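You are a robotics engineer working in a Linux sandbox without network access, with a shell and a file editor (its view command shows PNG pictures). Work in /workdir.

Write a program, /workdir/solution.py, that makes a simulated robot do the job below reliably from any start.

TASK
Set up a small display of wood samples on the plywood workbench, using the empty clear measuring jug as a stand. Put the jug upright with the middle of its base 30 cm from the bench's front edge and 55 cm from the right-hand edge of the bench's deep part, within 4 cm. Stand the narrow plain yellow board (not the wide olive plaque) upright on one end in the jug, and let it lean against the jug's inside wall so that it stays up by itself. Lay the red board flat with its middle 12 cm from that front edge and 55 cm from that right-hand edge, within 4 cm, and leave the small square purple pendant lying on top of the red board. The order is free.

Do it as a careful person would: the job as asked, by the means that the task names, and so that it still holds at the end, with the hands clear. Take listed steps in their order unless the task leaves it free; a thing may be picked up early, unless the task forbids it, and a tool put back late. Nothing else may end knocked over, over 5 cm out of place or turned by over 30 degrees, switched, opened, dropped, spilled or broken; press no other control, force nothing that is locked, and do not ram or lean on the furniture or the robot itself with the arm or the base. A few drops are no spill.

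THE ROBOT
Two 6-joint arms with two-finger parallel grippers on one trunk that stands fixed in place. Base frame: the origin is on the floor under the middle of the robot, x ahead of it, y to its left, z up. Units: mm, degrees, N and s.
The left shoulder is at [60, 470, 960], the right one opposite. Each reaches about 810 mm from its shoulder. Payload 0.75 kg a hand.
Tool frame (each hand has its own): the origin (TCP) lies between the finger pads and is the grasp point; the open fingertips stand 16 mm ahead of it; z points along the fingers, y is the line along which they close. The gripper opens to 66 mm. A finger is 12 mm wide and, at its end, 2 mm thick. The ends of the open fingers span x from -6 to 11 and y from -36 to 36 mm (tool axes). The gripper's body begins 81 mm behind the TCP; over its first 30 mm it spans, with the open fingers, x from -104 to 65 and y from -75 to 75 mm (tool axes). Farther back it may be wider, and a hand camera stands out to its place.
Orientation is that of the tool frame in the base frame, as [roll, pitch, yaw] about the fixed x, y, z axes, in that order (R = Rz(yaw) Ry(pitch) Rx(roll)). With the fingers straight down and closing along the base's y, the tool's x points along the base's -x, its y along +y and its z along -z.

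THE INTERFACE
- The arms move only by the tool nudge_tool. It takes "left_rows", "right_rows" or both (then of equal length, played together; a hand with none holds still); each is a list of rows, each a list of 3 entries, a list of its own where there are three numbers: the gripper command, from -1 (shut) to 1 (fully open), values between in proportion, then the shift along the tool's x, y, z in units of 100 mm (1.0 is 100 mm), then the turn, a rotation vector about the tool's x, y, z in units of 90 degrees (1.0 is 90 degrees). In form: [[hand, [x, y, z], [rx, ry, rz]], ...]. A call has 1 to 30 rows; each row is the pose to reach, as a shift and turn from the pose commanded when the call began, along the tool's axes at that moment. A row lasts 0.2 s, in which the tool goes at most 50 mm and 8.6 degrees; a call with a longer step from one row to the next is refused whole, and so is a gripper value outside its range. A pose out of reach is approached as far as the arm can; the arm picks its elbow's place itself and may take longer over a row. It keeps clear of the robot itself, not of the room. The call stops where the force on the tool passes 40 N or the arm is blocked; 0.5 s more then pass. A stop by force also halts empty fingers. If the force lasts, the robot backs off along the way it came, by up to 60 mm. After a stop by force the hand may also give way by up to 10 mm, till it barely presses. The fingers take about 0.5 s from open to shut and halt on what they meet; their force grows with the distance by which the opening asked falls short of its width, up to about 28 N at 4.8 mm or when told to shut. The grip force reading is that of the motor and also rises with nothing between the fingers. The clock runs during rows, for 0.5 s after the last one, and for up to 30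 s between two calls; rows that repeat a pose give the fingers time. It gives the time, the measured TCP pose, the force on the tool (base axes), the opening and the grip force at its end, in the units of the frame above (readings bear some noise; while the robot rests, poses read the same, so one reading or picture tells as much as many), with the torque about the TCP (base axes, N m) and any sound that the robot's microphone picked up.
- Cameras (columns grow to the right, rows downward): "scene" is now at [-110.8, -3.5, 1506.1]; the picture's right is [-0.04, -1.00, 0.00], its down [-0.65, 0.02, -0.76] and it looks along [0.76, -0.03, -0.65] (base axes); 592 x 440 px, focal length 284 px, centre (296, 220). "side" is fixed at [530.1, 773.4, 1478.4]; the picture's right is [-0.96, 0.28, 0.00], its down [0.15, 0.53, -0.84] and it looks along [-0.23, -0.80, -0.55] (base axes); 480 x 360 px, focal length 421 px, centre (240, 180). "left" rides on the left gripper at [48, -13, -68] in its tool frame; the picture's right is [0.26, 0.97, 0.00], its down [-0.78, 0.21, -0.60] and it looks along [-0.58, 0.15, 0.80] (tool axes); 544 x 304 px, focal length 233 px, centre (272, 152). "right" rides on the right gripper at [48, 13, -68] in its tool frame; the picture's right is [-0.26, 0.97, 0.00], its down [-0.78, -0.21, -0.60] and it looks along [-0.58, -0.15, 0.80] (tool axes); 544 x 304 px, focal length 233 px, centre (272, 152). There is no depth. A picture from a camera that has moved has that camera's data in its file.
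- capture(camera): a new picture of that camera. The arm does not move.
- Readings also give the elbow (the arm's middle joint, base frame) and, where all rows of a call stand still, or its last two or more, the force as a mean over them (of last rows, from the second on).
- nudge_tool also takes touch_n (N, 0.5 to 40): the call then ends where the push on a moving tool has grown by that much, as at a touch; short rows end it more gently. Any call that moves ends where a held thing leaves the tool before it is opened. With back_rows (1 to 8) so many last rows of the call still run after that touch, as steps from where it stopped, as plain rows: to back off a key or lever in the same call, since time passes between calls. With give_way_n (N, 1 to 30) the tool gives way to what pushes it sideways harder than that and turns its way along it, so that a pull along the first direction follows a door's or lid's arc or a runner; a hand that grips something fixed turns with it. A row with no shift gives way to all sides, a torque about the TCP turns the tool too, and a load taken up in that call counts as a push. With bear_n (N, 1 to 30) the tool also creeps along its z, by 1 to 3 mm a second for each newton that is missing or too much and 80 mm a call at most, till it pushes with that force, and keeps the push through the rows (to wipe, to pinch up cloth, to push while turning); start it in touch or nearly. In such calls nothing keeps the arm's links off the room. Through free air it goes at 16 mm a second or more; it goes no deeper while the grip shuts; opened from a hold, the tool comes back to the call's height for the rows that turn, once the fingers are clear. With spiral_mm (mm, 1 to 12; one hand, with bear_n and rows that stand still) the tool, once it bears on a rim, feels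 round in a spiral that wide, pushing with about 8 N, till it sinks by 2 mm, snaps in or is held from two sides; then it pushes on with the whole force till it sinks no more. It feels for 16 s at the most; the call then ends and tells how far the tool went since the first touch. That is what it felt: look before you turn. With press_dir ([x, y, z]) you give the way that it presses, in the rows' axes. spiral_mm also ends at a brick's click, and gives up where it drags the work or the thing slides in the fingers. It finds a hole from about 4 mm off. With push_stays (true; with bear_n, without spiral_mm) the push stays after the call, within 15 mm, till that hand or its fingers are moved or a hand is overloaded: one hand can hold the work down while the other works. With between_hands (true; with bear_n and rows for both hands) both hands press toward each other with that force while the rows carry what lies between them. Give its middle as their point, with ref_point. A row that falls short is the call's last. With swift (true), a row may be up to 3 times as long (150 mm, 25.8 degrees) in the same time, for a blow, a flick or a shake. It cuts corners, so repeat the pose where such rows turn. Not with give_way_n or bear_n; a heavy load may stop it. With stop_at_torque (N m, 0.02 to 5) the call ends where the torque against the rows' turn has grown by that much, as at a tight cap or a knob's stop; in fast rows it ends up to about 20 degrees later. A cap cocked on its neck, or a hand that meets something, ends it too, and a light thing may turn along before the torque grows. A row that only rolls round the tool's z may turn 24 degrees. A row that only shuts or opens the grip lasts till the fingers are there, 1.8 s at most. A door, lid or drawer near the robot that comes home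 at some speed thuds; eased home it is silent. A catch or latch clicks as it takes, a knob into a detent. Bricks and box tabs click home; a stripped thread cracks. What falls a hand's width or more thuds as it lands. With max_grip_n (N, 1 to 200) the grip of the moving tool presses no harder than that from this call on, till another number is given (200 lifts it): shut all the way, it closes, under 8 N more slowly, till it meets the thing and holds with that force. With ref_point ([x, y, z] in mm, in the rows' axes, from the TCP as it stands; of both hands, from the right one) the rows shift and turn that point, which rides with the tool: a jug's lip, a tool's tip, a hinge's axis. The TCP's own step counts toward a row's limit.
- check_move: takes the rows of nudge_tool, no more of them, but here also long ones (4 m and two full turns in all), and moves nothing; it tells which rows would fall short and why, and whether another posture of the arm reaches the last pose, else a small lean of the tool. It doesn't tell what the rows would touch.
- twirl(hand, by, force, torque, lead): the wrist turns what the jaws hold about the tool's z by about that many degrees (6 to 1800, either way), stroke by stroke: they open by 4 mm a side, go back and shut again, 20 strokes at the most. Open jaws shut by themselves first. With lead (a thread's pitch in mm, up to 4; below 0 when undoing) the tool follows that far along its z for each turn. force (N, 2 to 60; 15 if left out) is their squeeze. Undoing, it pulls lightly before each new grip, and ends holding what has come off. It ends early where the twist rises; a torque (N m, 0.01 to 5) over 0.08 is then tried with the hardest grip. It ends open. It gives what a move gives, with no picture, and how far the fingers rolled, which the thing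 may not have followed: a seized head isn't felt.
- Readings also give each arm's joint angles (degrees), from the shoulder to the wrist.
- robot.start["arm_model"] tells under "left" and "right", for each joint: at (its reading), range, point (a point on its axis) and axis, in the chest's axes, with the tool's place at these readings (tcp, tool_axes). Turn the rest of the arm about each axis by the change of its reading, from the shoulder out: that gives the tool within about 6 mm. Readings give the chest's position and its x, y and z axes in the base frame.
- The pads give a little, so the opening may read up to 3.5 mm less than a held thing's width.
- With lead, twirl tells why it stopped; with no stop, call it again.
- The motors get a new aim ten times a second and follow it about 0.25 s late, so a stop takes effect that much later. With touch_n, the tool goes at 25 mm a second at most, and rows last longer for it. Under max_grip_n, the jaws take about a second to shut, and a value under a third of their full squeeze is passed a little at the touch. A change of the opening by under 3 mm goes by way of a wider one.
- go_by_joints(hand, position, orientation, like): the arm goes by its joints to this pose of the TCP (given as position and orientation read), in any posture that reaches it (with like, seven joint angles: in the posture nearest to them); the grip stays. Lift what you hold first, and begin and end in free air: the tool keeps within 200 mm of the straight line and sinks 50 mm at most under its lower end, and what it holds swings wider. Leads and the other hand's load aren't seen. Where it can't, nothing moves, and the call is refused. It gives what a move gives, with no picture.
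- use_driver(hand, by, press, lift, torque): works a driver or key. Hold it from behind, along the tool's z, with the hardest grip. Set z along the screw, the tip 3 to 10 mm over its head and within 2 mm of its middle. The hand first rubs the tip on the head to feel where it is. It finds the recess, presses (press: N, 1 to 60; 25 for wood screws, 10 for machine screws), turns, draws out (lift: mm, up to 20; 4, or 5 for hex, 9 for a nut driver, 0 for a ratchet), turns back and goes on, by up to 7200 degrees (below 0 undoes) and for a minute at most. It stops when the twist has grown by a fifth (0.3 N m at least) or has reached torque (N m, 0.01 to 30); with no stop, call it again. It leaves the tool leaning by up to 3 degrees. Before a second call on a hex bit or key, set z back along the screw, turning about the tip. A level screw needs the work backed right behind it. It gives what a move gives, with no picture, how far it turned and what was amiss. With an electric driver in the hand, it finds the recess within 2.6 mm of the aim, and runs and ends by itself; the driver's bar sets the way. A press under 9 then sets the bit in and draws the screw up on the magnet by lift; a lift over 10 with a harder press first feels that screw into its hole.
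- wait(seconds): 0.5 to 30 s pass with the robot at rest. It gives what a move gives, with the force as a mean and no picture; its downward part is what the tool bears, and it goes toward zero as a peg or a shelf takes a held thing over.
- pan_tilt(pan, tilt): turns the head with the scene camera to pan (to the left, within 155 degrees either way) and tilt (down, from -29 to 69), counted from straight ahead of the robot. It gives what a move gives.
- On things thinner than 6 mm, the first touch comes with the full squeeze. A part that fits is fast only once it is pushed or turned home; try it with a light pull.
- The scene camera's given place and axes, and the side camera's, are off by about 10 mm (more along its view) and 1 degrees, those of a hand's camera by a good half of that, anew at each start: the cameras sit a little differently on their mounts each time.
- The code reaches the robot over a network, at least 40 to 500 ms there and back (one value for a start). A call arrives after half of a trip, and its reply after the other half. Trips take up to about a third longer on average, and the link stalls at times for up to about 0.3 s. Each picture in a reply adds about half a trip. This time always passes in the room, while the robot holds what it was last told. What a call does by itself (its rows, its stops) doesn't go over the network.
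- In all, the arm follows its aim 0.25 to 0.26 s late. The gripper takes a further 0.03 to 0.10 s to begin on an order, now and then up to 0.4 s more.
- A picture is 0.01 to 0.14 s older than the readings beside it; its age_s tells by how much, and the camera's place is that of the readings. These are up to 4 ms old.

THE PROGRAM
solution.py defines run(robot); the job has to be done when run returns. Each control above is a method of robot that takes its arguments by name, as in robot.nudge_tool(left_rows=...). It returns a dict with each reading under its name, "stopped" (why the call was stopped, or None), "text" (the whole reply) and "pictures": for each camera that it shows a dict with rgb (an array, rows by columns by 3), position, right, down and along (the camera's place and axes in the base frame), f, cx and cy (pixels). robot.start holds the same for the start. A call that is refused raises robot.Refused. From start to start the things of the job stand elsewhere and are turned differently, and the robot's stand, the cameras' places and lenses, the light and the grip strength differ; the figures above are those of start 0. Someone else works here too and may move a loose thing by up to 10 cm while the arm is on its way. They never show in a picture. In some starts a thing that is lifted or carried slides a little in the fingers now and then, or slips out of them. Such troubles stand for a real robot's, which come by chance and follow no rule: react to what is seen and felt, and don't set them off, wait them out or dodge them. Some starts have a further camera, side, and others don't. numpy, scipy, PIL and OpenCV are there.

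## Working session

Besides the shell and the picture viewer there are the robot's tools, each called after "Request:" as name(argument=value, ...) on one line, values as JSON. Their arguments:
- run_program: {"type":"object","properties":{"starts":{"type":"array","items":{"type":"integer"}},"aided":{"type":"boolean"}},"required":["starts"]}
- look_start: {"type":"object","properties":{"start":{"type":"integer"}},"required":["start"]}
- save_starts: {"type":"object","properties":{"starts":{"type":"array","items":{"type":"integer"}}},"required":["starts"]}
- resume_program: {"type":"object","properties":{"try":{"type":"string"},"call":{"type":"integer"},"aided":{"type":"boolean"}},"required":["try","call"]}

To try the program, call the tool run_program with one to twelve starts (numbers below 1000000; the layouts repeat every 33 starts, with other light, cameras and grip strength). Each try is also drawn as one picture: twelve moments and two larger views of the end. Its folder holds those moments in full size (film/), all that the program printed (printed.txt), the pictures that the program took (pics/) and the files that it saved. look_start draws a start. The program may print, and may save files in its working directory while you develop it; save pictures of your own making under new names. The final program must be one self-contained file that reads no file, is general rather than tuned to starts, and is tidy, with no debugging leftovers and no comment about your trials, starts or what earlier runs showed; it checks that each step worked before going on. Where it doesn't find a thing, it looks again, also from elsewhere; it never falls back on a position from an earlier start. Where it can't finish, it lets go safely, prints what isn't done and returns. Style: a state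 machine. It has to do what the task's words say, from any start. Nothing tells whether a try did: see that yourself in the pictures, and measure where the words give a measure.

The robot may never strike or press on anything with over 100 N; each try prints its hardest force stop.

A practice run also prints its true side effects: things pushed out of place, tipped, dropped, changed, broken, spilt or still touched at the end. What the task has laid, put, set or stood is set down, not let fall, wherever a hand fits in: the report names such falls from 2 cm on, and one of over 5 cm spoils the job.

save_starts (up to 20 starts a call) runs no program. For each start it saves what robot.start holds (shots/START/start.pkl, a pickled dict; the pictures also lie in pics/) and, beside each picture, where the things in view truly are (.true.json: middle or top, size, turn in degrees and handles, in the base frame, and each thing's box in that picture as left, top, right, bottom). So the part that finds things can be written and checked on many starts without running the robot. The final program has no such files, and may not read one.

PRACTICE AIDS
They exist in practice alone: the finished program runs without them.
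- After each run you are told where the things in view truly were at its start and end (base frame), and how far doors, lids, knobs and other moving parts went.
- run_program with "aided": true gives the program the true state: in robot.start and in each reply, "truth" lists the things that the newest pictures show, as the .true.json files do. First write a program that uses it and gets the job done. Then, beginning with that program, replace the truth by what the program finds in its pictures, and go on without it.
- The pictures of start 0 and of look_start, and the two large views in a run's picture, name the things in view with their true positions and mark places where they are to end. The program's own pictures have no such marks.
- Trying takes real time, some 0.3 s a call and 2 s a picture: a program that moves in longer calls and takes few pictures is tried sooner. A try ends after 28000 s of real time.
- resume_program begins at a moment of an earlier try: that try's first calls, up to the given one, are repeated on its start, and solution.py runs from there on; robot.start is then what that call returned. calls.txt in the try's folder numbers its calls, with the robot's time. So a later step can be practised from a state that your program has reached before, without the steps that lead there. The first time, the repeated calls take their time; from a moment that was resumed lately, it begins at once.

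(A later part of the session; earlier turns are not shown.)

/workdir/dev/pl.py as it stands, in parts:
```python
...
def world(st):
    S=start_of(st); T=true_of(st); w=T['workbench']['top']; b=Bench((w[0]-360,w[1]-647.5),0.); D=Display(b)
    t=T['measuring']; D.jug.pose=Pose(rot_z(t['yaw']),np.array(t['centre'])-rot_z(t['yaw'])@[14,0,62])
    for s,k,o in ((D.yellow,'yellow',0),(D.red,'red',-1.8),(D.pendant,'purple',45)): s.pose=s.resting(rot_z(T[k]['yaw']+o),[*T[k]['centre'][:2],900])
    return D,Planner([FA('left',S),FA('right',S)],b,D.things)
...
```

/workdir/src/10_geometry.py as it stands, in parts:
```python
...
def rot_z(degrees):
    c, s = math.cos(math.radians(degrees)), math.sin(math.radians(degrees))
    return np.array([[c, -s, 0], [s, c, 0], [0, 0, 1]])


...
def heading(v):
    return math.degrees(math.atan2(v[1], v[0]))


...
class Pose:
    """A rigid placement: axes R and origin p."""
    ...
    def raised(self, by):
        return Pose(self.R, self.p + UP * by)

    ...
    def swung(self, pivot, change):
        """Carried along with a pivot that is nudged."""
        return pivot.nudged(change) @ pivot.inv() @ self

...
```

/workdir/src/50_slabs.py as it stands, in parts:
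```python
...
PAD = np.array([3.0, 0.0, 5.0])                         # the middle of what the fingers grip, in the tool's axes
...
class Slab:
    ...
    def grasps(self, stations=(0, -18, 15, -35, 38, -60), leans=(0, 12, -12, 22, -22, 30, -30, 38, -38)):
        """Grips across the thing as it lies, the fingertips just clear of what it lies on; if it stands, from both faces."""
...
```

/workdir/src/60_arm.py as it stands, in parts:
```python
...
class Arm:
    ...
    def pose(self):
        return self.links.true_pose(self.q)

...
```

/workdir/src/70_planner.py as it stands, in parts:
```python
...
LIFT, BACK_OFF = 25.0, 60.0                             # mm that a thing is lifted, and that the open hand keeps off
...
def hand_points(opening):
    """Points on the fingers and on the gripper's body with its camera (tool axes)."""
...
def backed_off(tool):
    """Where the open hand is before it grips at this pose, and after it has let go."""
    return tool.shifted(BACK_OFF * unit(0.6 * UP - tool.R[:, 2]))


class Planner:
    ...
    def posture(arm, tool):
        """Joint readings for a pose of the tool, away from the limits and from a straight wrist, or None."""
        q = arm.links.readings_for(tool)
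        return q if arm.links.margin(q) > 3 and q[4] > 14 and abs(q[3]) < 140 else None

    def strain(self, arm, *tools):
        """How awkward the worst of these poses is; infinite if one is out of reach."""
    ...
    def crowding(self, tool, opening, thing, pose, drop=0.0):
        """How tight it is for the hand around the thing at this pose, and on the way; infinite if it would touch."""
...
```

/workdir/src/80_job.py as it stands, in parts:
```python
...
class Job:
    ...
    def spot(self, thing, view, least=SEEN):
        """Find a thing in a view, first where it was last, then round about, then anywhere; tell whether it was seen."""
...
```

```bash
cd /workdir; cat dev/pl.py; cat src/35_bench.py src/40_calibration.py
```

```text
exec(open('dev/load.py').read())
class FA:
    def __init__(s,h,S): s.name=h; s.links=Linkage(S['arm_model'][h],np.array([0,0,960.])); s.opening=66; s.load=None; s.eye=Eye(S['pictures'][h],s.links,read_tool(S,h))
def world(st):
    S=start_of(st); T=true_of(st); w=T['workbench']['top']; b=Bench((w[0]-360,w[1]-647.5),0.); D=Display(b)
    t=T['measuring']; D.jug.pose=Pose(rot_z(t['yaw']),np.array(t['centre'])-rot_z(t['yaw'])@[14,0,62])
    for s,k,o in ((D.yellow,'yellow',0),(D.red,'red',-1.8),(D.pendant,'purple',45)): s.pose=s.resting(rot_z(T[k]['yaw']+o),[*T[k]['centre'][:2],900])
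    return D,Planner([FA('left',S),FA('right',S)],b,D.things)
tilt=lambda T:round(math.degrees(math.acos(min(1,-T.R[2,2]))))
class FJ(Job):
    def __init__(s,D,P): s.display,s.planner,s.bench=D,P,D.bench; s.arm=None
    def examine(s,t): pass
    def use(s,a): s.arm=a
def play(D,P,tag):
    J=FJ(D,P); n=0
    for th in D.things:
        for k in range(4):
            if D.is_done(th): break
            t=time.time(); J.thing=th
            try: J.choose()
            except Setback as e: print(tag,th.name,'NONE',round(time.time()-t,1)); break
            p=J.plan; T=J.thing; a,b=T.pose@p.grasp.hold,p.goal.pose@p.grasp.hold; arm=p.arm
            ok=[P.route(arm,HOME,P.posture(arm,backed_off(a))) is not None]
            arm.load=T; arm.opening=np.mean(p.grasp.widths); ok.append(P.route(arm,P.posture(arm,a.raised(LIFT)),P.posture(arm,b.raised(p.goal.drop)),p.grasp.hold) is not None); arm.load=None; arm.opening=66
            T.pose=p.goal.pose; ok.append(P.route(arm,P.posture(arm,backed_off(b)),HOME) is not None)
            print(tag,T.name[:3],arm.name[0],'tilt',tilt(a),tilt(b),P.posture(arm,a).round().astype(int)[1:5],P.posture(arm,b).round().astype(int)[1:5],'to',T.pose.p[:2].round(),round(heading(p.goal.pose.R[:,0])),'' if D.is_done(T) else 'RELAY','' if all(ok) else ok,round(time.time()-t,1),flush=True)
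        if not D.is_done(th): print(tag,th.name,'NOT DONE'); th.pose=D.goals(th)[7].pose
if __name__=='__main__':
  for st in range(int(sys.argv[1]),20,2): play(*world(st),st)

# ---------------------------------------------------------------- the bench

class Bench:
    """The bench top. Its frame lies at the front right corner of the deep part: x to the back, y to the left."""

    def __init__(self, corner, turn):
        self.corner, self.turn, self.z = np.array(corner, float), turn, BENCH_HEIGHT

    @property
    def frame(self):
        return Pose(rot_z(self.turn), [*self.corner, self.z])

    def spot(self, back, left):
        return self.frame([back, left, 0.0])

    def grid(self, cell, inset, depth, length):
        back, left = np.meshgrid(np.arange(inset, depth, cell), np.arange(inset, length, cell), indexing="ij")
        return self.frame(np.dstack([back, left, np.zeros_like(back)]))

    def bears(self, points, inset=0.0):
        """Which points lie over the front of the bench top, where the things of the job are."""
        back, left, _ = np.moveaxis(self.frame.inv()(points), -1, 0)
        return (back > inset) & (back < 500 - inset) & (left > inset) & (left < 1250 - inset)

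    def colour(self, views):
        """The median colour of the deep part in these pictures."""
        points = self.grid(10, inset=20, depth=360, length=900).reshape(-1, 3)
        pixels = [view.camera().project(points[view.shows(points)]).astype(int) for view in views]
        return np.median(np.vstack([view.smooth[at[:, 1], at[:, 0]] for view, at in zip(views, pixels)]), axis=0)

    @classmethod
    def find(cls, view, z):
        """The two square edges at which bright wood ends, or None."""
        camera, cell = view.camera(), 3.0
        red, _, blue = np.moveaxis(view.smooth, -1, 0)
        usual = np.median(red[(red > 90) & (red > 1.1 * blue)])
        wood = ramp(red / usual, 0.35, 0.65) * ramp(red / blue, 1.03, 1.11)
        xs, ys = np.arange(100, 900, cell), np.arange(-900, 600, cell)
        flat = np.stack(np.broadcast_arrays(xs[:, None], ys, z), -1)

        def plan(turn):
            pixels = camera.project(flat @ rot_z(turn).T)
            return cv2.remap(wood, pixels.astype(np.float32), None, cv2.INTER_LINEAR)

        def edge(profile, places):
            """Where a long run of wood begins, and how clearly."""
            total = np.cumsum(profile)
            at = np.arange(4, len(profile) - 40)
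            score = (total[at + 4] - 2 * total[at] + total[at - 4]) / 4 * (total[at + 40] - total[at]) / 40
            return score.max(), places[at[score.argmax()]] + cell / 2

        middle = np.abs(ys) < 330
        fronts = [(*edge(plan(turn)[:, middle].mean(1), xs), turn) for turn in np.arange(-20, 20.1, 0.5)]
        clear, front, turn = max(fronts)
        clear_too, right = edge(plan(turn)[(xs > front + 20) & (xs < front + 260)].mean(0), ys)
        if min(clear, clear_too) < 0.3:
            return None
        bench = cls((rot_z(turn) @ [front, right, 0])[:2], turn)
        bench.z = z
        return bench

# ---------------------------------------------------------------- calibration on the bench's grain

class Calibration:
    """Finds the errors of joints and camera mounts at which all pictures agree about the bench top's grain."""

    CELL = 1.5                          # mm a pixel in the plan views
    HEIGHT_SPREAD = 1.5

    def __init__(self, views, bench):
        self.views, self.bench = views, bench
        self.eyes = list({id(view.eye): view.eye for view in views}.values())
        self.arms = [eye.links for eye in self.eyes if eye.links]
        self.grid = bench.grid(self.CELL, inset=15, depth=640, length=1100)
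        self.grain = [self.bare_wood(view) for view in views]

    @staticmethod
    def bare_wood(view):
        """The picture's log brightness and the mask of plain, not overexposed bench top."""
        r, g, b = np.moveaxis(blur(view.smooth, 1.0), -1, 0)
        warm, pale, lit = np.log(r / g), np.log(g / b), (r > 70) & (g < 250)
        wood = lit & (r > 100) & (r > b)
        lit &= (np.abs(warm - np.median(warm[wood])) < 0.13) & (np.abs(pale - np.median(pale[wood])) < 0.2)
        lit = cv2.morphologyEx(lit.astype(np.uint8), cv2.MORPH_CLOSE, np.ones((7, 7)))
        return np.log(view.rgb.mean(2, dtype=np.float32) + 3), cv2.erode(lit, np.ones((7, 7)), borderValue=0)

    def plan_view(self, index, sigma):
        """The grain seen from above at one scale, its mask, and the mm that a pixel covers."""
        camera, (grey, mask) = self.views[index].camera(), self.grain[index]
        pixels = camera.project(self.grid).astype(np.float32)
        coarseness = ((self.grid - camera.pose.p) ** 2).sum(-1) / (camera.pose.p[2] - self.bench.z) / camera.f
        grey = cv2.remap(grey, pixels, None, cv2.INTER_LINEAR)
        mask = cv2.remap(mask, pixels, None, cv2.INTER_NEAREST) * (coarseness < 3.2 * sigma) * (camera.depth(self.grid) > 20)
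        mask = mask.astype(np.float32)
        fine, wide = (blur(grey * mask, s) / (blur(mask, s) + 1e-4) for s in (sigma, 3.5 * sigma))
        return (fine - wide) * mask, mask, coarseness

    def match(self, sigma, half, reach, with_head):
        """Patches found in two pictures: both pictures' numbers and pixels, and each match's weight matrix."""
        used = [i for i, view in enumerate(self.views) if with_head or view.eye.links]
        plans = {i: self.plan_view(i, sigma) for i in used}
        cover = {i: cv2.blur(plans[i][1], (2 * half + 1,) * 2) for i in used}
        cameras = {i: self.views[i].camera() for i in used}
        padded = {i: np.pad(plans[i][0], reach) for i in used}
        origin, axes = self.grid[0, 0], np.array([self.grid[1, 0], self.grid[0, 1]]) - self.grid[0, 0]
        matches = []
        for row in range(half, self.grid.shape[0] - half, int(1.3 * half)):
            for column in range(half, self.grid.shape[1] - half, int(1.3 * half)):
                whole = [i for i in used if cover[i][row, column] > 0.92]
                if not whole:
                    continue
                first = min(whole, key=lambda i: plans[i][2][row, column])
                patch = plans[first][0][row - half:row + half + 1, column - half:column + half + 1]
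                for other in used:
                    if other == first or cover[other][row, column] < 0.75:
                        continue
                    area = padded[other][row - half:row + half + 2 * reach + 1, column - half:column + half + 2 * reach + 1]
                    found = self.peak(cv2.matchTemplate(area, patch, cv2.TM_CCOEFF_NORMED))
                    if found:
                        there = origin + (np.array([row, column]) + found[0] - reach) @ axes
                        matches.append((first, other, cameras[first].project(self.grid[row, column]),
                                        cameras[other].project(there), found[1] @ axes[:, :2] / self.CELL ** 2))
        return [np.array(column) for column in zip(*matches)]

    @staticmethod
    def peak(scores):
        """A clear peak's place and how sharply it is fixed along its two main directions."""
        i, j = np.unravel_index(scores.argmax(), scores.shape)
        top = scores[i, j]
        if top < 0.6 or not (0 < i < len(scores) - 1 and 0 < j < len(scores) - 1):
            return None
        near = scores[i - 1:i + 2, j - 1:j + 2]
        slope = np.array([near[2, 1] - near[0, 1], near[1, 2] - near[1, 0]]) / 2
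        mixed = (near[0, 2] + near[2, 0] - near[0, 0] - near[2, 2]) / 4
        curve = np.array([[2 * top - near[0, 1] - near[2, 1], mixed], [mixed, 2 * top - near[1, 0] - near[1, 2]]])
        values, vectors = np.linalg.eigh(curve)
        if values[0] < 1e-3:
            return None
        sharpness = np.minimum(np.sqrt(4 * values / (1.05 - top)), 3.0)
        return np.array([i, j]) + np.clip(np.linalg.solve(curve, slope), -1, 1), sharpness[:, None] * vectors.T

    def disagreement(self, matches):
        """Each match's weighted gap on the bench, and its slopes by each camera's shift and turn and by the height."""
        gap, by_height = np.zeros((2, len(matches[0]), 3))
        by_pose = np.zeros((len(gap), 3, len(self.views), 6))
        for index, view in enumerate(self.views):
            camera = view.camera()
            for numbers, pixels, sign in ((matches[0], matches[2], 1), (matches[1], matches[3], -1)):
                mine = numbers == index
                ray = camera.on_level(pixels[mine], self.bench.z) - camera.pose.p
                slant = ray / ray[:, 2:]
                by_shift = np.eye(3) - slant[:, :, None] * UP
                by_turn = np.radians(np.cross(ray[:, None], by_shift))
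                gap[mine] += sign * (camera.pose.p + ray)
                by_height[mine] += sign * slant
                by_pose[mine, :, index] = sign * np.concatenate([by_shift, by_turn], -1)
        weight = matches[4]
        return (np.einsum("nij,nj->ni", weight, gap[:, :2]),
                (weight @ by_pose[:, :2].reshape(len(gap), 2, -1)).reshape(2 * len(gap), -1),
                np.einsum("nij,nj->ni", weight, by_height[:, :2]).ravel())

    def adjust(self, matches, tolerances):
        """Reweighted Gauss-Newton steps on all errors, one for each tolerance."""
        parts = self.arms + self.eyes + self.views
        spread = np.concatenate([part.spread for part in parts] + [[self.HEIGHT_SPREAD]])
        ends = np.cumsum([len(part.errors) for part in parts])

        def assume(x):
            for part, errors in zip(parts, np.split(x, ends)):
                part.errors = errors
            self.bench.z = BENCH_HEIGHT + x[-1]
            return ([view.camera().pose for view in self.views],
                    np.concatenate([np.clip(eye.finger_misfit(), -2, 2) / 0.7 for eye in self.eyes if eye.links]))

        def small_move(before, after):
            turn = after.R @ before.R.T
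            return np.r_[after.p - before.p, np.degrees([turn[2, 1], turn[0, 2], turn[1, 0]])]

        x = np.concatenate([part.errors for part in parts] + [[self.bench.z - BENCH_HEIGHT]])
        poses, fingers = assume(x)
        trials = [assume(x + 0.01 * step) for step in np.eye(len(x))]
        pose_slope = np.array([np.concatenate(list(map(small_move, poses, trial[0]))) for trial in trials]).T / 0.01
        finger_slope = np.array([trial[1] - fingers for trial in trials]).T / 0.01
        for tolerance in tolerances:
            fingers = assume(x)[1]
            gap, by_pose, by_height = self.disagreement(matches)
            slope = by_pose @ pose_slope
            slope[:, -1] = by_height
            weighted = slope.T * np.repeat(1 / (1 + (gap ** 2).sum(1) / tolerance ** 2), 2)
            x = x - np.linalg.solve(weighted @ slope + finger_slope.T @ finger_slope + np.diag(spread ** -2.0),
                                    weighted @ gap.ravel() + finger_slope.T @ fingers + x / spread ** 2)
        assume(x)

    def run(self):
        """Calibrate, coarsely first; tell whether each hand's pictures now agree with the others."""
        rough = self.match(1.6, 20, 32, with_head=False)
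        if not rough:
            return False
        self.adjust(rough, (20, 14, 10, 7, 5, 4, 3, 2, 2, 2))
        for reach, tolerances in ((50, (30, 20, 12, 8, 5, 3, 2, 2)), (10, (3, 2, 2))):
            coarse = self.match(2.4, 26, reach, with_head=True)
            if not coarse:
                return False
            self.adjust(coarse, tolerances)
        in_head = np.array([not view.eye.links for view in self.views])
        of_head = in_head[coarse[0]] | in_head[coarse[1]]
        fine = self.match(1.0, 16, 6, with_head=False)
        if not fine:
            return False
        matches = [np.concatenate([a, b[of_head]]) for a, b in zip(fine, coarse)]
        self.adjust(matches, (3, 2, 1, 1, 1))
        good = np.linalg.norm(self.disagreement(matches)[0], axis=1) < 1.0
        counts = [(good & ((matches[0] == i) | (matches[1] == i))).sum() for i in range(len(self.views))]
        return all(sum(n >= 15 for n, view in zip(counts, self.views) if view.eye is eye) >= 4
                   for eye in self.eyes if eye.links)
```

View /workdir/start0/pics/000_scene.png

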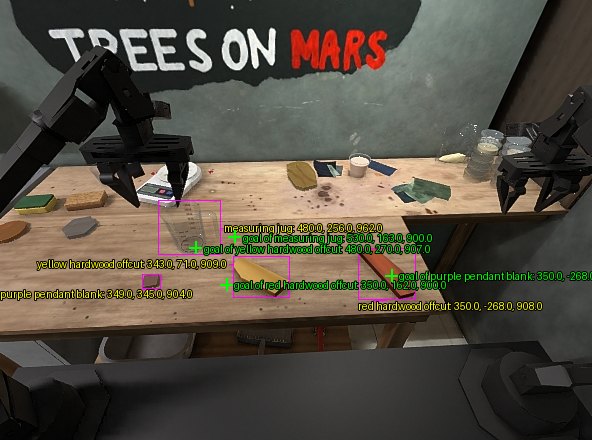

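```bash
cd /workdir; cat > dev/t3.py <<'E'
__name__='x'
exec(open('dev/pl.py').read())
D,P=world(7)
for t in D.things: print(t.name,t.pose.p,heading(t.pose.R[:,0]))
print(D.bench.corner)
for jp in (None,Pose(rot_z(-60),D.bench.spot(300,550))):
    if jp: D.jug.pose=jp
    print('jug',D.jug.pose.p)
    th=D.yellow
    for arm in P.arms:
        for g in th.grasps():
            tool=th.pose@g.hold
            s=P.strain(arm,tool,tool.raised(LIFT),backed_off(tool))
            if s<1e9: print(arm.name,g.hold.p.round(),g.hold.R[:,2].round(2),round(s,1),round(P.crowding(tool,g.opening,th,th.pose,LIFT),1),P.posture(arm,tool).round())
E
python dev/t3.py | head -120
```

```text
jug [480. 270. 900.] -90.0
yellow board [594.   39.  909.5] 6.000000000000001
red board [ 366. -247.  908.] -38.79999999999999
pendant [370. 373. 904.] 83.0
[ 230.  -384.5]
jug [480. 270. 900.]
left [-61.  -2.  11.] [ 0.62  0.02 -0.79] 7.3 0.0 [ 52.  53.  39. -35.  70.  67.]
left [-65.  -2.   6.] [ 0.62  0.02 -0.79] 5.7 inf [  53.   53.   42.  -35.   69. -112.]
jug [530.  165.5 900. ]
left [-61.  -2.  11.] [ 0.62  0.02 -0.79] 7.3 inf [ 52.  53.  39. -35.  70.  67.]
left [-65.  -2.   6.] [ 0.62  0.02 -0.79] 5.7 inf [  53.   53.   42.  -35.   69. -112.]
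```

Request:
look_start(start=7)

```text
time: 0.0
left_position: [300.8, 470.2, 1157.9]
left_orientation: [-179.9, -0.4, 180.0]
left_force: [-0.7, 0.4, -0.3]
left_ft_torque: [0.0, 0.04, 0.02]
left_width: 66.0
left_gripper_force: 0.1
left_joint angles: [-0.1, -19.2, 0.0, 90.8, 0.1, 108.9, -0.2]
left_elbow: [17.7, 468.5, 1262.2]
right_position: [300.3, -469.6, 1158.2]
right_orientation: [179.9, -0.3, -179.9]
right_force: [-0.1, -0.4, -0.6]
right_ft_torque: [-0.04, -0.03, 0.0]
right_width: 65.9
right_gripper_force: 0.0
right_joint angles: [0.0, -19.3, 0.0, 90.8, 0.1, 108.9, -0.1]
right_elbow: [17.6, -467.7, 1264.3]
chest position: [0.1, 0.1, 959.8]
chest axes: [[1.0, 0.0, 0.0], [0.0, 1.0, 0.0], [0.0, 0.0, 1.0]]
head pan, tilt: [6.2, 55.2]
pictures: runs/011_start7/pics/000_scene.png, runs/011_start7/pics/000_right.png, runs/011_start7/pics/000_left.png, runs/011_start7/pics/000_side.png
```

View /workdir/runs/011_start7/pics/000_scene.png

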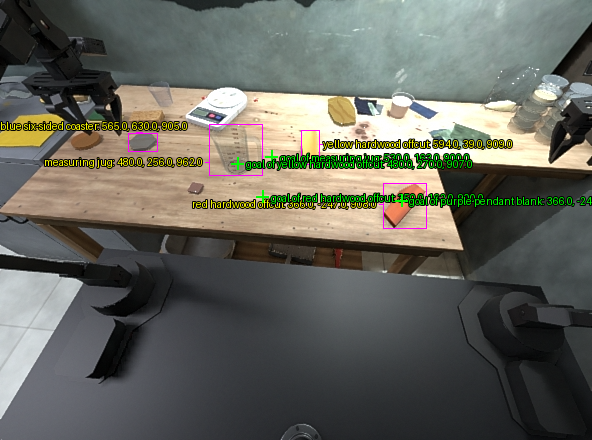

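```bash
cd /workdir; cat > dev/t4.py <<'E'
__name__='x'
exec(open('dev/pl.py').read())
for st in range(20):
    D,P=world(st)
    print(st,D.bench.corner,' | '.join(f'{t.name[:3]} {(t.pose.p[:2]-D.bench.corner).round()} {heading(t.pose.R[:,0]):.0f}' for t in D.things))
E
python dev/t4.py
```

```text
0 [ 230.  -384.5] jug [250. 654.] -90 | yel [113. 456.] 56 | red [120. 116.] -156 | pen [119. 730.] -81
1 [ 230.  -484.5] jug [250. 654.] -90 | yel [120. 370.] -179 | red [336. 232.] 45 | pen [152. 748.] -151
2 [ 230.  -484.5] jug [250. 654.] -90 | yel [354. 360.] -12 | red [160. 226.] -33 | pen [171. 806.] -55
3 [ 280.  -535.5] jug [250. 656.] -90 | yel [203. 322.] 0 | red [ 90. 172.] 27 | pen [126. 804.] -64
4 [ 230.  -584.5] jug [250. 654.] -90 | yel [120. 428.] 122 | red [246. 252.] -153 | pen [178. 786.] 63
5 [ 230.  -585.5] jug [250. 656.] -90 | yel [147. 378.] 9 | red [310. 246.] -157 | pen [134. 832.] -103
6 [ 230.  -584.5] jug [250. 654.] -90 | yel [ 89. 438.] -44 | red [288. 244.] 144 | pen [ 49. 794.] -24
7 [ 230.  -384.5] jug [250. 654.] -90 | yel [364. 424.] 6 | red [136. 138.] -39 | pen [140. 758.] 83
8 [ 280.  -484.5] jug [250. 654.] -90 | yel [201. 356.] 117 | red [284. 122.] -131 | pen [155. 830.] -174
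9 [ 230.  -584.5] jug [250. 654.] -90 | yel [115. 454.] -103 | red [218. 226.] 59 | pen [144. 732.] -70
10 [ 230.  -585.5] jug [250. 656.] -90 | yel [334. 340.] -83 | red [138. 350.] -60 | pen [ 92. 836.] 147
11 [ 230.  -484.5] jug [250. 654.] -90 | yel [ 98. 406.] 48 | red [218. 226.] -174 | pen [125. 706.] 101
12 [ 230.  -584.5] jug [250. 654.] -90 | yel [124. 406.] -153 | red [185. 238.] -160 | pen [119. 770.] 92
13 [ 230.  -484.5] jug [250. 654.] -90 | yel [106. 392.] -109 | red [249. 190.] 79 | pen [116. 800.] 44
14 [ 230.  -584.5] jug [250. 654.] -90 | yel [170. 438.] 84 | red [303. 226.] -160 | pen [ 56. 692.] 37
15 [ 230.  -484.5] jug [250. 654.] -90 | yel [290. 348.] 15 | red [134. 102.] -161 | pen [196. 804.] -50
16 [ 280.  -484.5] jug [250. 654.] -90 | yel [122. 438.] 146 | red [218. 198.] 149 | pen [149. 786.] -85
17 [ 230.  -585.5] jug [250. 656.] -90 | yel [ 93. 342.] -7 | red [320. 168.] -120 | pen [220. 780.] 167
18 [ 230.  -585.5] jug [250. 656.] -90 | yel [153. 430.] -118 | red [139. 202.] -143 | pen [161. 764.] -83
19 [ 230.  -484.5] jug [250. 654.] -90 | yel [195. 394.] 1 | red [181. 138.] -102 | pen [ 25. 748.] 9
```

```bash
cd /workdir; cat > dev/t3.py <<'E'
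__name__='x'
exec(open('dev/pl.py').read())
D,P=world(7)
L=P.arms[0].links; print(L.upper,L.fore,L.hand,L.crook,L.limits)
th=D.yellow
for jp in (None,Pose(rot_z(-60),D.bench.spot(300,550))):
  if jp: D.jug.pose=jp
  for arm in P.arms:
    for g in th.grasps(stations=(-60,),leans=(22,-22,30,-30,38,-38,46,-46)):
      for roll in (0,7,-7,12,-12):
            piv=Pose(th.pose.R,(th.pose@g.hold)(PAD))
            tool=(th.pose@g.hold).swung(piv,np.array([0,0,0,roll,0,0.])).raised(28*abs(math.sin(math.radians(roll))))
            s=P.strain(arm,tool,tool.raised(LIFT),backed_off(tool))
            if s<1e9: print(arm.name,roll,g.hold.p.round(),tool.R[:,2].round(2),round(s,1),round(P.crowding(tool,g.opening,th,th.pose,LIFT),1),P.posture(arm,tool).round(),round(tool(hand_points(66)[1])[:,2].min()-900))
  print()
E
python dev/t3.py | head -120
```

```text
305.8532000813462 299.97426556289787 199.70585870224235 11.231481132596514 [[-175.  175.]
 [-104.   70.]
 [   2.  178.]
 [-175.  175.]
 [-105.  126.]
 [-175.  175.]]
left -12 [-59.  -2.  11.] [ 0.39 -0.14 -0.91] 8.9 0.0 [ 46.  51.  38. -11.  69.  58.] 50
left -7 [-60.  -2.  11.] [ 0.51 -0.04 -0.86] 6.8 0.0 [ 49.  51.  40. -23.  68.  63.] 39
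left -12 [-60.  -2.  11.] [ 0.51 -0.11 -0.85] 3.0 0.0 [ 48.  47.  49. -21.  60.  65.] 39
left 0 [-61.  -2.  11.] [ 0.61  0.08 -0.79] 7.3 0.0 [ 52.  53.  39. -35.  70.  67.] 28
left -7 [-61.  -2.  11.] [ 0.62 -0.01 -0.78] 2.6 0.0 [ 51.  48.  50. -33.  60.  72.] 27
left -12 [-61.  -2.  11.] [ 0.63 -0.08 -0.77] 1.1 0.0 [ 50.  44.  56. -32.  54.  76.] 27
left 0 [-62.  -2.  11.] [ 0.71  0.09 -0.69] 2.8 inf [ 54.  50.  49. -45.  64.  76.] 15
left 7 [-62.  -2.  11.] [ 0.7   0.18 -0.69] 7.7 inf [ 55.  56.  38. -45.  73.  69.] 14
left -7 [-62.  -2.  11.] [ 0.72  0.01 -0.69] 1.0 inf [ 53.  46.  56. -45.  56.  83.] 15
left -12 [-62.  -2.  11.] [ 0.73 -0.05 -0.68] 0.4 inf [ 53.  43.  61. -45.  50.  87.] 14
left -12 [-65.  -2.   8.] [ 0.39 -0.14 -0.91] 6.8 0.0 [  46.   50.   41.  -12.   68. -121.] 44
left -7 [-65.  -2.   7.] [ 0.51 -0.04 -0.86] 5.3 0.0 [  50.   50.   43.  -23.   66. -116.] 30
left -12 [-65.  -2.   7.] [ 0.51 -0.11 -0.85] 2.4 0.0 [  49.   46.   50.  -21.   59. -113.] 26
left 0 [-65.  -2.   6.] [ 0.61  0.08 -0.79] 5.7 inf [  53.   53.   42.  -35.   69. -112.] 16
left -7 [-65.  -2.   6.] [ 0.62 -0.01 -0.78] 2.1 inf [  52.   47.   51.  -34.   59. -107.] 10
left -12 [-65.  -2.   6.] [ 0.63 -0.08 -0.77] 0.9 inf [  51.   44.   57.  -33.   53. -103.] 7
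left 0 [-66.  -2.   5.] [ 0.71  0.09 -0.69] 2.3 inf [  55.   50.   50.  -46.   63. -102.] -4
left 7 [-66.  -2.   5.] [ 0.7   0.18 -0.69] 6.0 inf [  55.   55.   41.  -46.   72. -110.] -10
left -7 [-66.  -2.   5.] [ 0.72  0.01 -0.69] 0.8 inf [ 54.  46.  58. -46.  55. -96.] -9
left -12 [-66.  -2.   5.] [ 0.73 -0.05 -0.68] 0.3 inf [ 53.  43.  62. -46.  50. -91.] -13
right 12 [-61.  -2.  11.] [ 0.59  0.24 -0.77] 6.5 0.0 [ 52.  53.  40. -23.  53.  57.] 26
right 0 [-62.  -2.  11.] [ 0.71  0.09 -0.69] 9.6 inf [ 56.  57.  35. -38.  59.  60.] 15
right 7 [-62.  -2.  11.] [ 0.7   0.18 -0.69] 3.9 inf [ 54.  52.  45. -37.  51.  66.] 14
right 12 [-62.  -2.  11.] [ 0.7   0.24 -0.68] 2.2 inf [ 54.  49.  51. -37.  45.  69.] 13
right 7 [-65.  -2.   6.] [ 0.6   0.18 -0.78] 10.1 inf [  53.   56.   35.  -26.   59. -125.] 9
right 12 [-65.  -2.   6.] [ 0.59  0.24 -0.77] 4.9 inf [  52.   52.   43.  -24.   52. -122.] 5
right 0 [-66.  -2.   5.] [ 0.71  0.09 -0.69] 7.1 inf [  56.   56.   39.  -39.   58. -118.] -4
right 7 [-66.  -2.   5.] [ 0.7   0.18 -0.69] 3.1 inf [  55.   51.   47.  -38.   49. -113.] -10
right 12 [-66.  -2.   5.] [ 0.7   0.24 -0.68] 1.8 inf [  54.   49.   52.  -38.   44. -109.] -14

left -12 [-59.  -2.  11.] [ 0.39 -0.14 -0.91] 8.9 inf [ 46.  51.  38. -11.  69.  58.] 50
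left -7 [-60.  -2.  11.] [ 0.51 -0.04 -0.86] 6.8 inf [ 49.  51.  40. -23.  68.  63.] 39
left -12 [-60.  -2.  11.] [ 0.51 -0.11 -0.85] 3.0 inf [ 48.  47.  49. -21.  60.  65.] 39
left 0 [-61.  -2.  11.] [ 0.61  0.08 -0.79] 7.3 inf [ 52.  53.  39. -35.  70.  67.] 28
left -7 [-61.  -2.  11.] [ 0.62 -0.01 -0.78] 2.6 inf [ 51.  48.  50. -33.  60.  72.] 27
left -12 [-61.  -2.  11.] [ 0.63 -0.08 -0.77] 1.1 inf [ 50.  44.  56. -32.  54.  76.] 27
left 0 [-62.  -2.  11.] [ 0.71  0.09 -0.69] 2.8 inf [ 54.  50.  49. -45.  64.  76.] 15
left 7 [-62.  -2.  11.] [ 0.7   0.18 -0.69] 7.7 inf [ 55.  56.  38. -45.  73.  69.] 14
left -7 [-62.  -2.  11.] [ 0.72  0.01 -0.69] 1.0 inf [ 53.  46.  56. -45.  56.  83.] 15
left -12 [-62.  -2.  11.] [ 0.73 -0.05 -0.68] 0.4 inf [ 53.  43.  61. -45.  50.  87.] 14
left -12 [-65.  -2.   8.] [ 0.39 -0.14 -0.91] 6.8 inf [  46.   50.   41.  -12.   68. -121.] 44
left -7 [-65.  -2.   7.] [ 0.51 -0.04 -0.86] 5.3 inf [  50.   50.   43.  -23.   66. -116.] 30
left -12 [-65.  -2.   7.] [ 0.51 -0.11 -0.85] 2.4 inf [  49.   46.   50.  -21.   59. -113.] 26
left 0 [-65.  -2.   6.] [ 0.61  0.08 -0.79] 5.7 inf [  53.   53.   42.  -35.   69. -112.] 16
left -7 [-65.  -2.   6.] [ 0.62 -0.01 -0.78] 2.1 inf [  52.   47.   51.  -34.   59. -107.] 10
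left -12 [-65.  -2.   6.] [ 0.63 -0.08 -0.77] 0.9 inf [  51.   44.   57.  -33.   53. -103.] 7
left 0 [-66.  -2.   5.] [ 0.71  0.09 -0.69] 2.3 inf [  55.   50.   50.  -46.   63. -102.] -4
left 7 [-66.  -2.   5.] [ 0.7   0.18 -0.69] 6.0 inf [  55.   55.   41.  -46.   72. -110.] -10
left -7 [-66.  -2.   5.] [ 0.72  0.01 -0.69] 0.8 inf [ 54.  46.  58. -46.  55. -96.] -9
left -12 [-66.  -2.   5.] [ 0.73 -0.05 -0.68] 0.3 inf [ 53.  43.  62. -46.  50. -91.] -13
right 12 [-61.  -2.  11.] [ 0.59  0.24 -0.77] 6.5 0.0 [ 52.  53.  40. -23.  53.  57.] 26
right 0 [-62.  -2.  11.] [ 0.71  0.09 -0.69] 9.6 inf [ 56.  57.  35. -38.  59.  60.] 15
right 7 [-62.  -2.  11.] [ 0.7   0.18 -0.69] 3.9 inf [ 54.  52.  45. -37.  51.  66.] 14
right 12 [-62.  -2.  11.] [ 0.7   0.24 -0.68] 2.2 inf [ 54.  49.  51. -37.  45.  69.] 13
right 7 [-65.  -2.   6.] [ 0.6   0.18 -0.78] 10.1 inf [  53.   56.   35.  -26.   59. -125.] 9
right 12 [-65.  -2.   6.] [ 0.59  0.24 -0.77] 4.9 inf [  52.   52.   43.  -24.   52. -122.] 5
right 0 [-66.  -2.   5.] [ 0.71  0.09 -0.69] 7.1 inf [  56.   56.   39.  -39.   58. -118.] -4
right 7 [-66.  -2.   5.] [ 0.7   0.18 -0.69] 3.1 inf [  55.   51.   47.  -38.   49. -113.] -10
right 12 [-66.  -2.   5.] [ 0.7   0.24 -0.68] 1.8 inf [  54.   49.   52.  -38.   44. -109.] -14
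```

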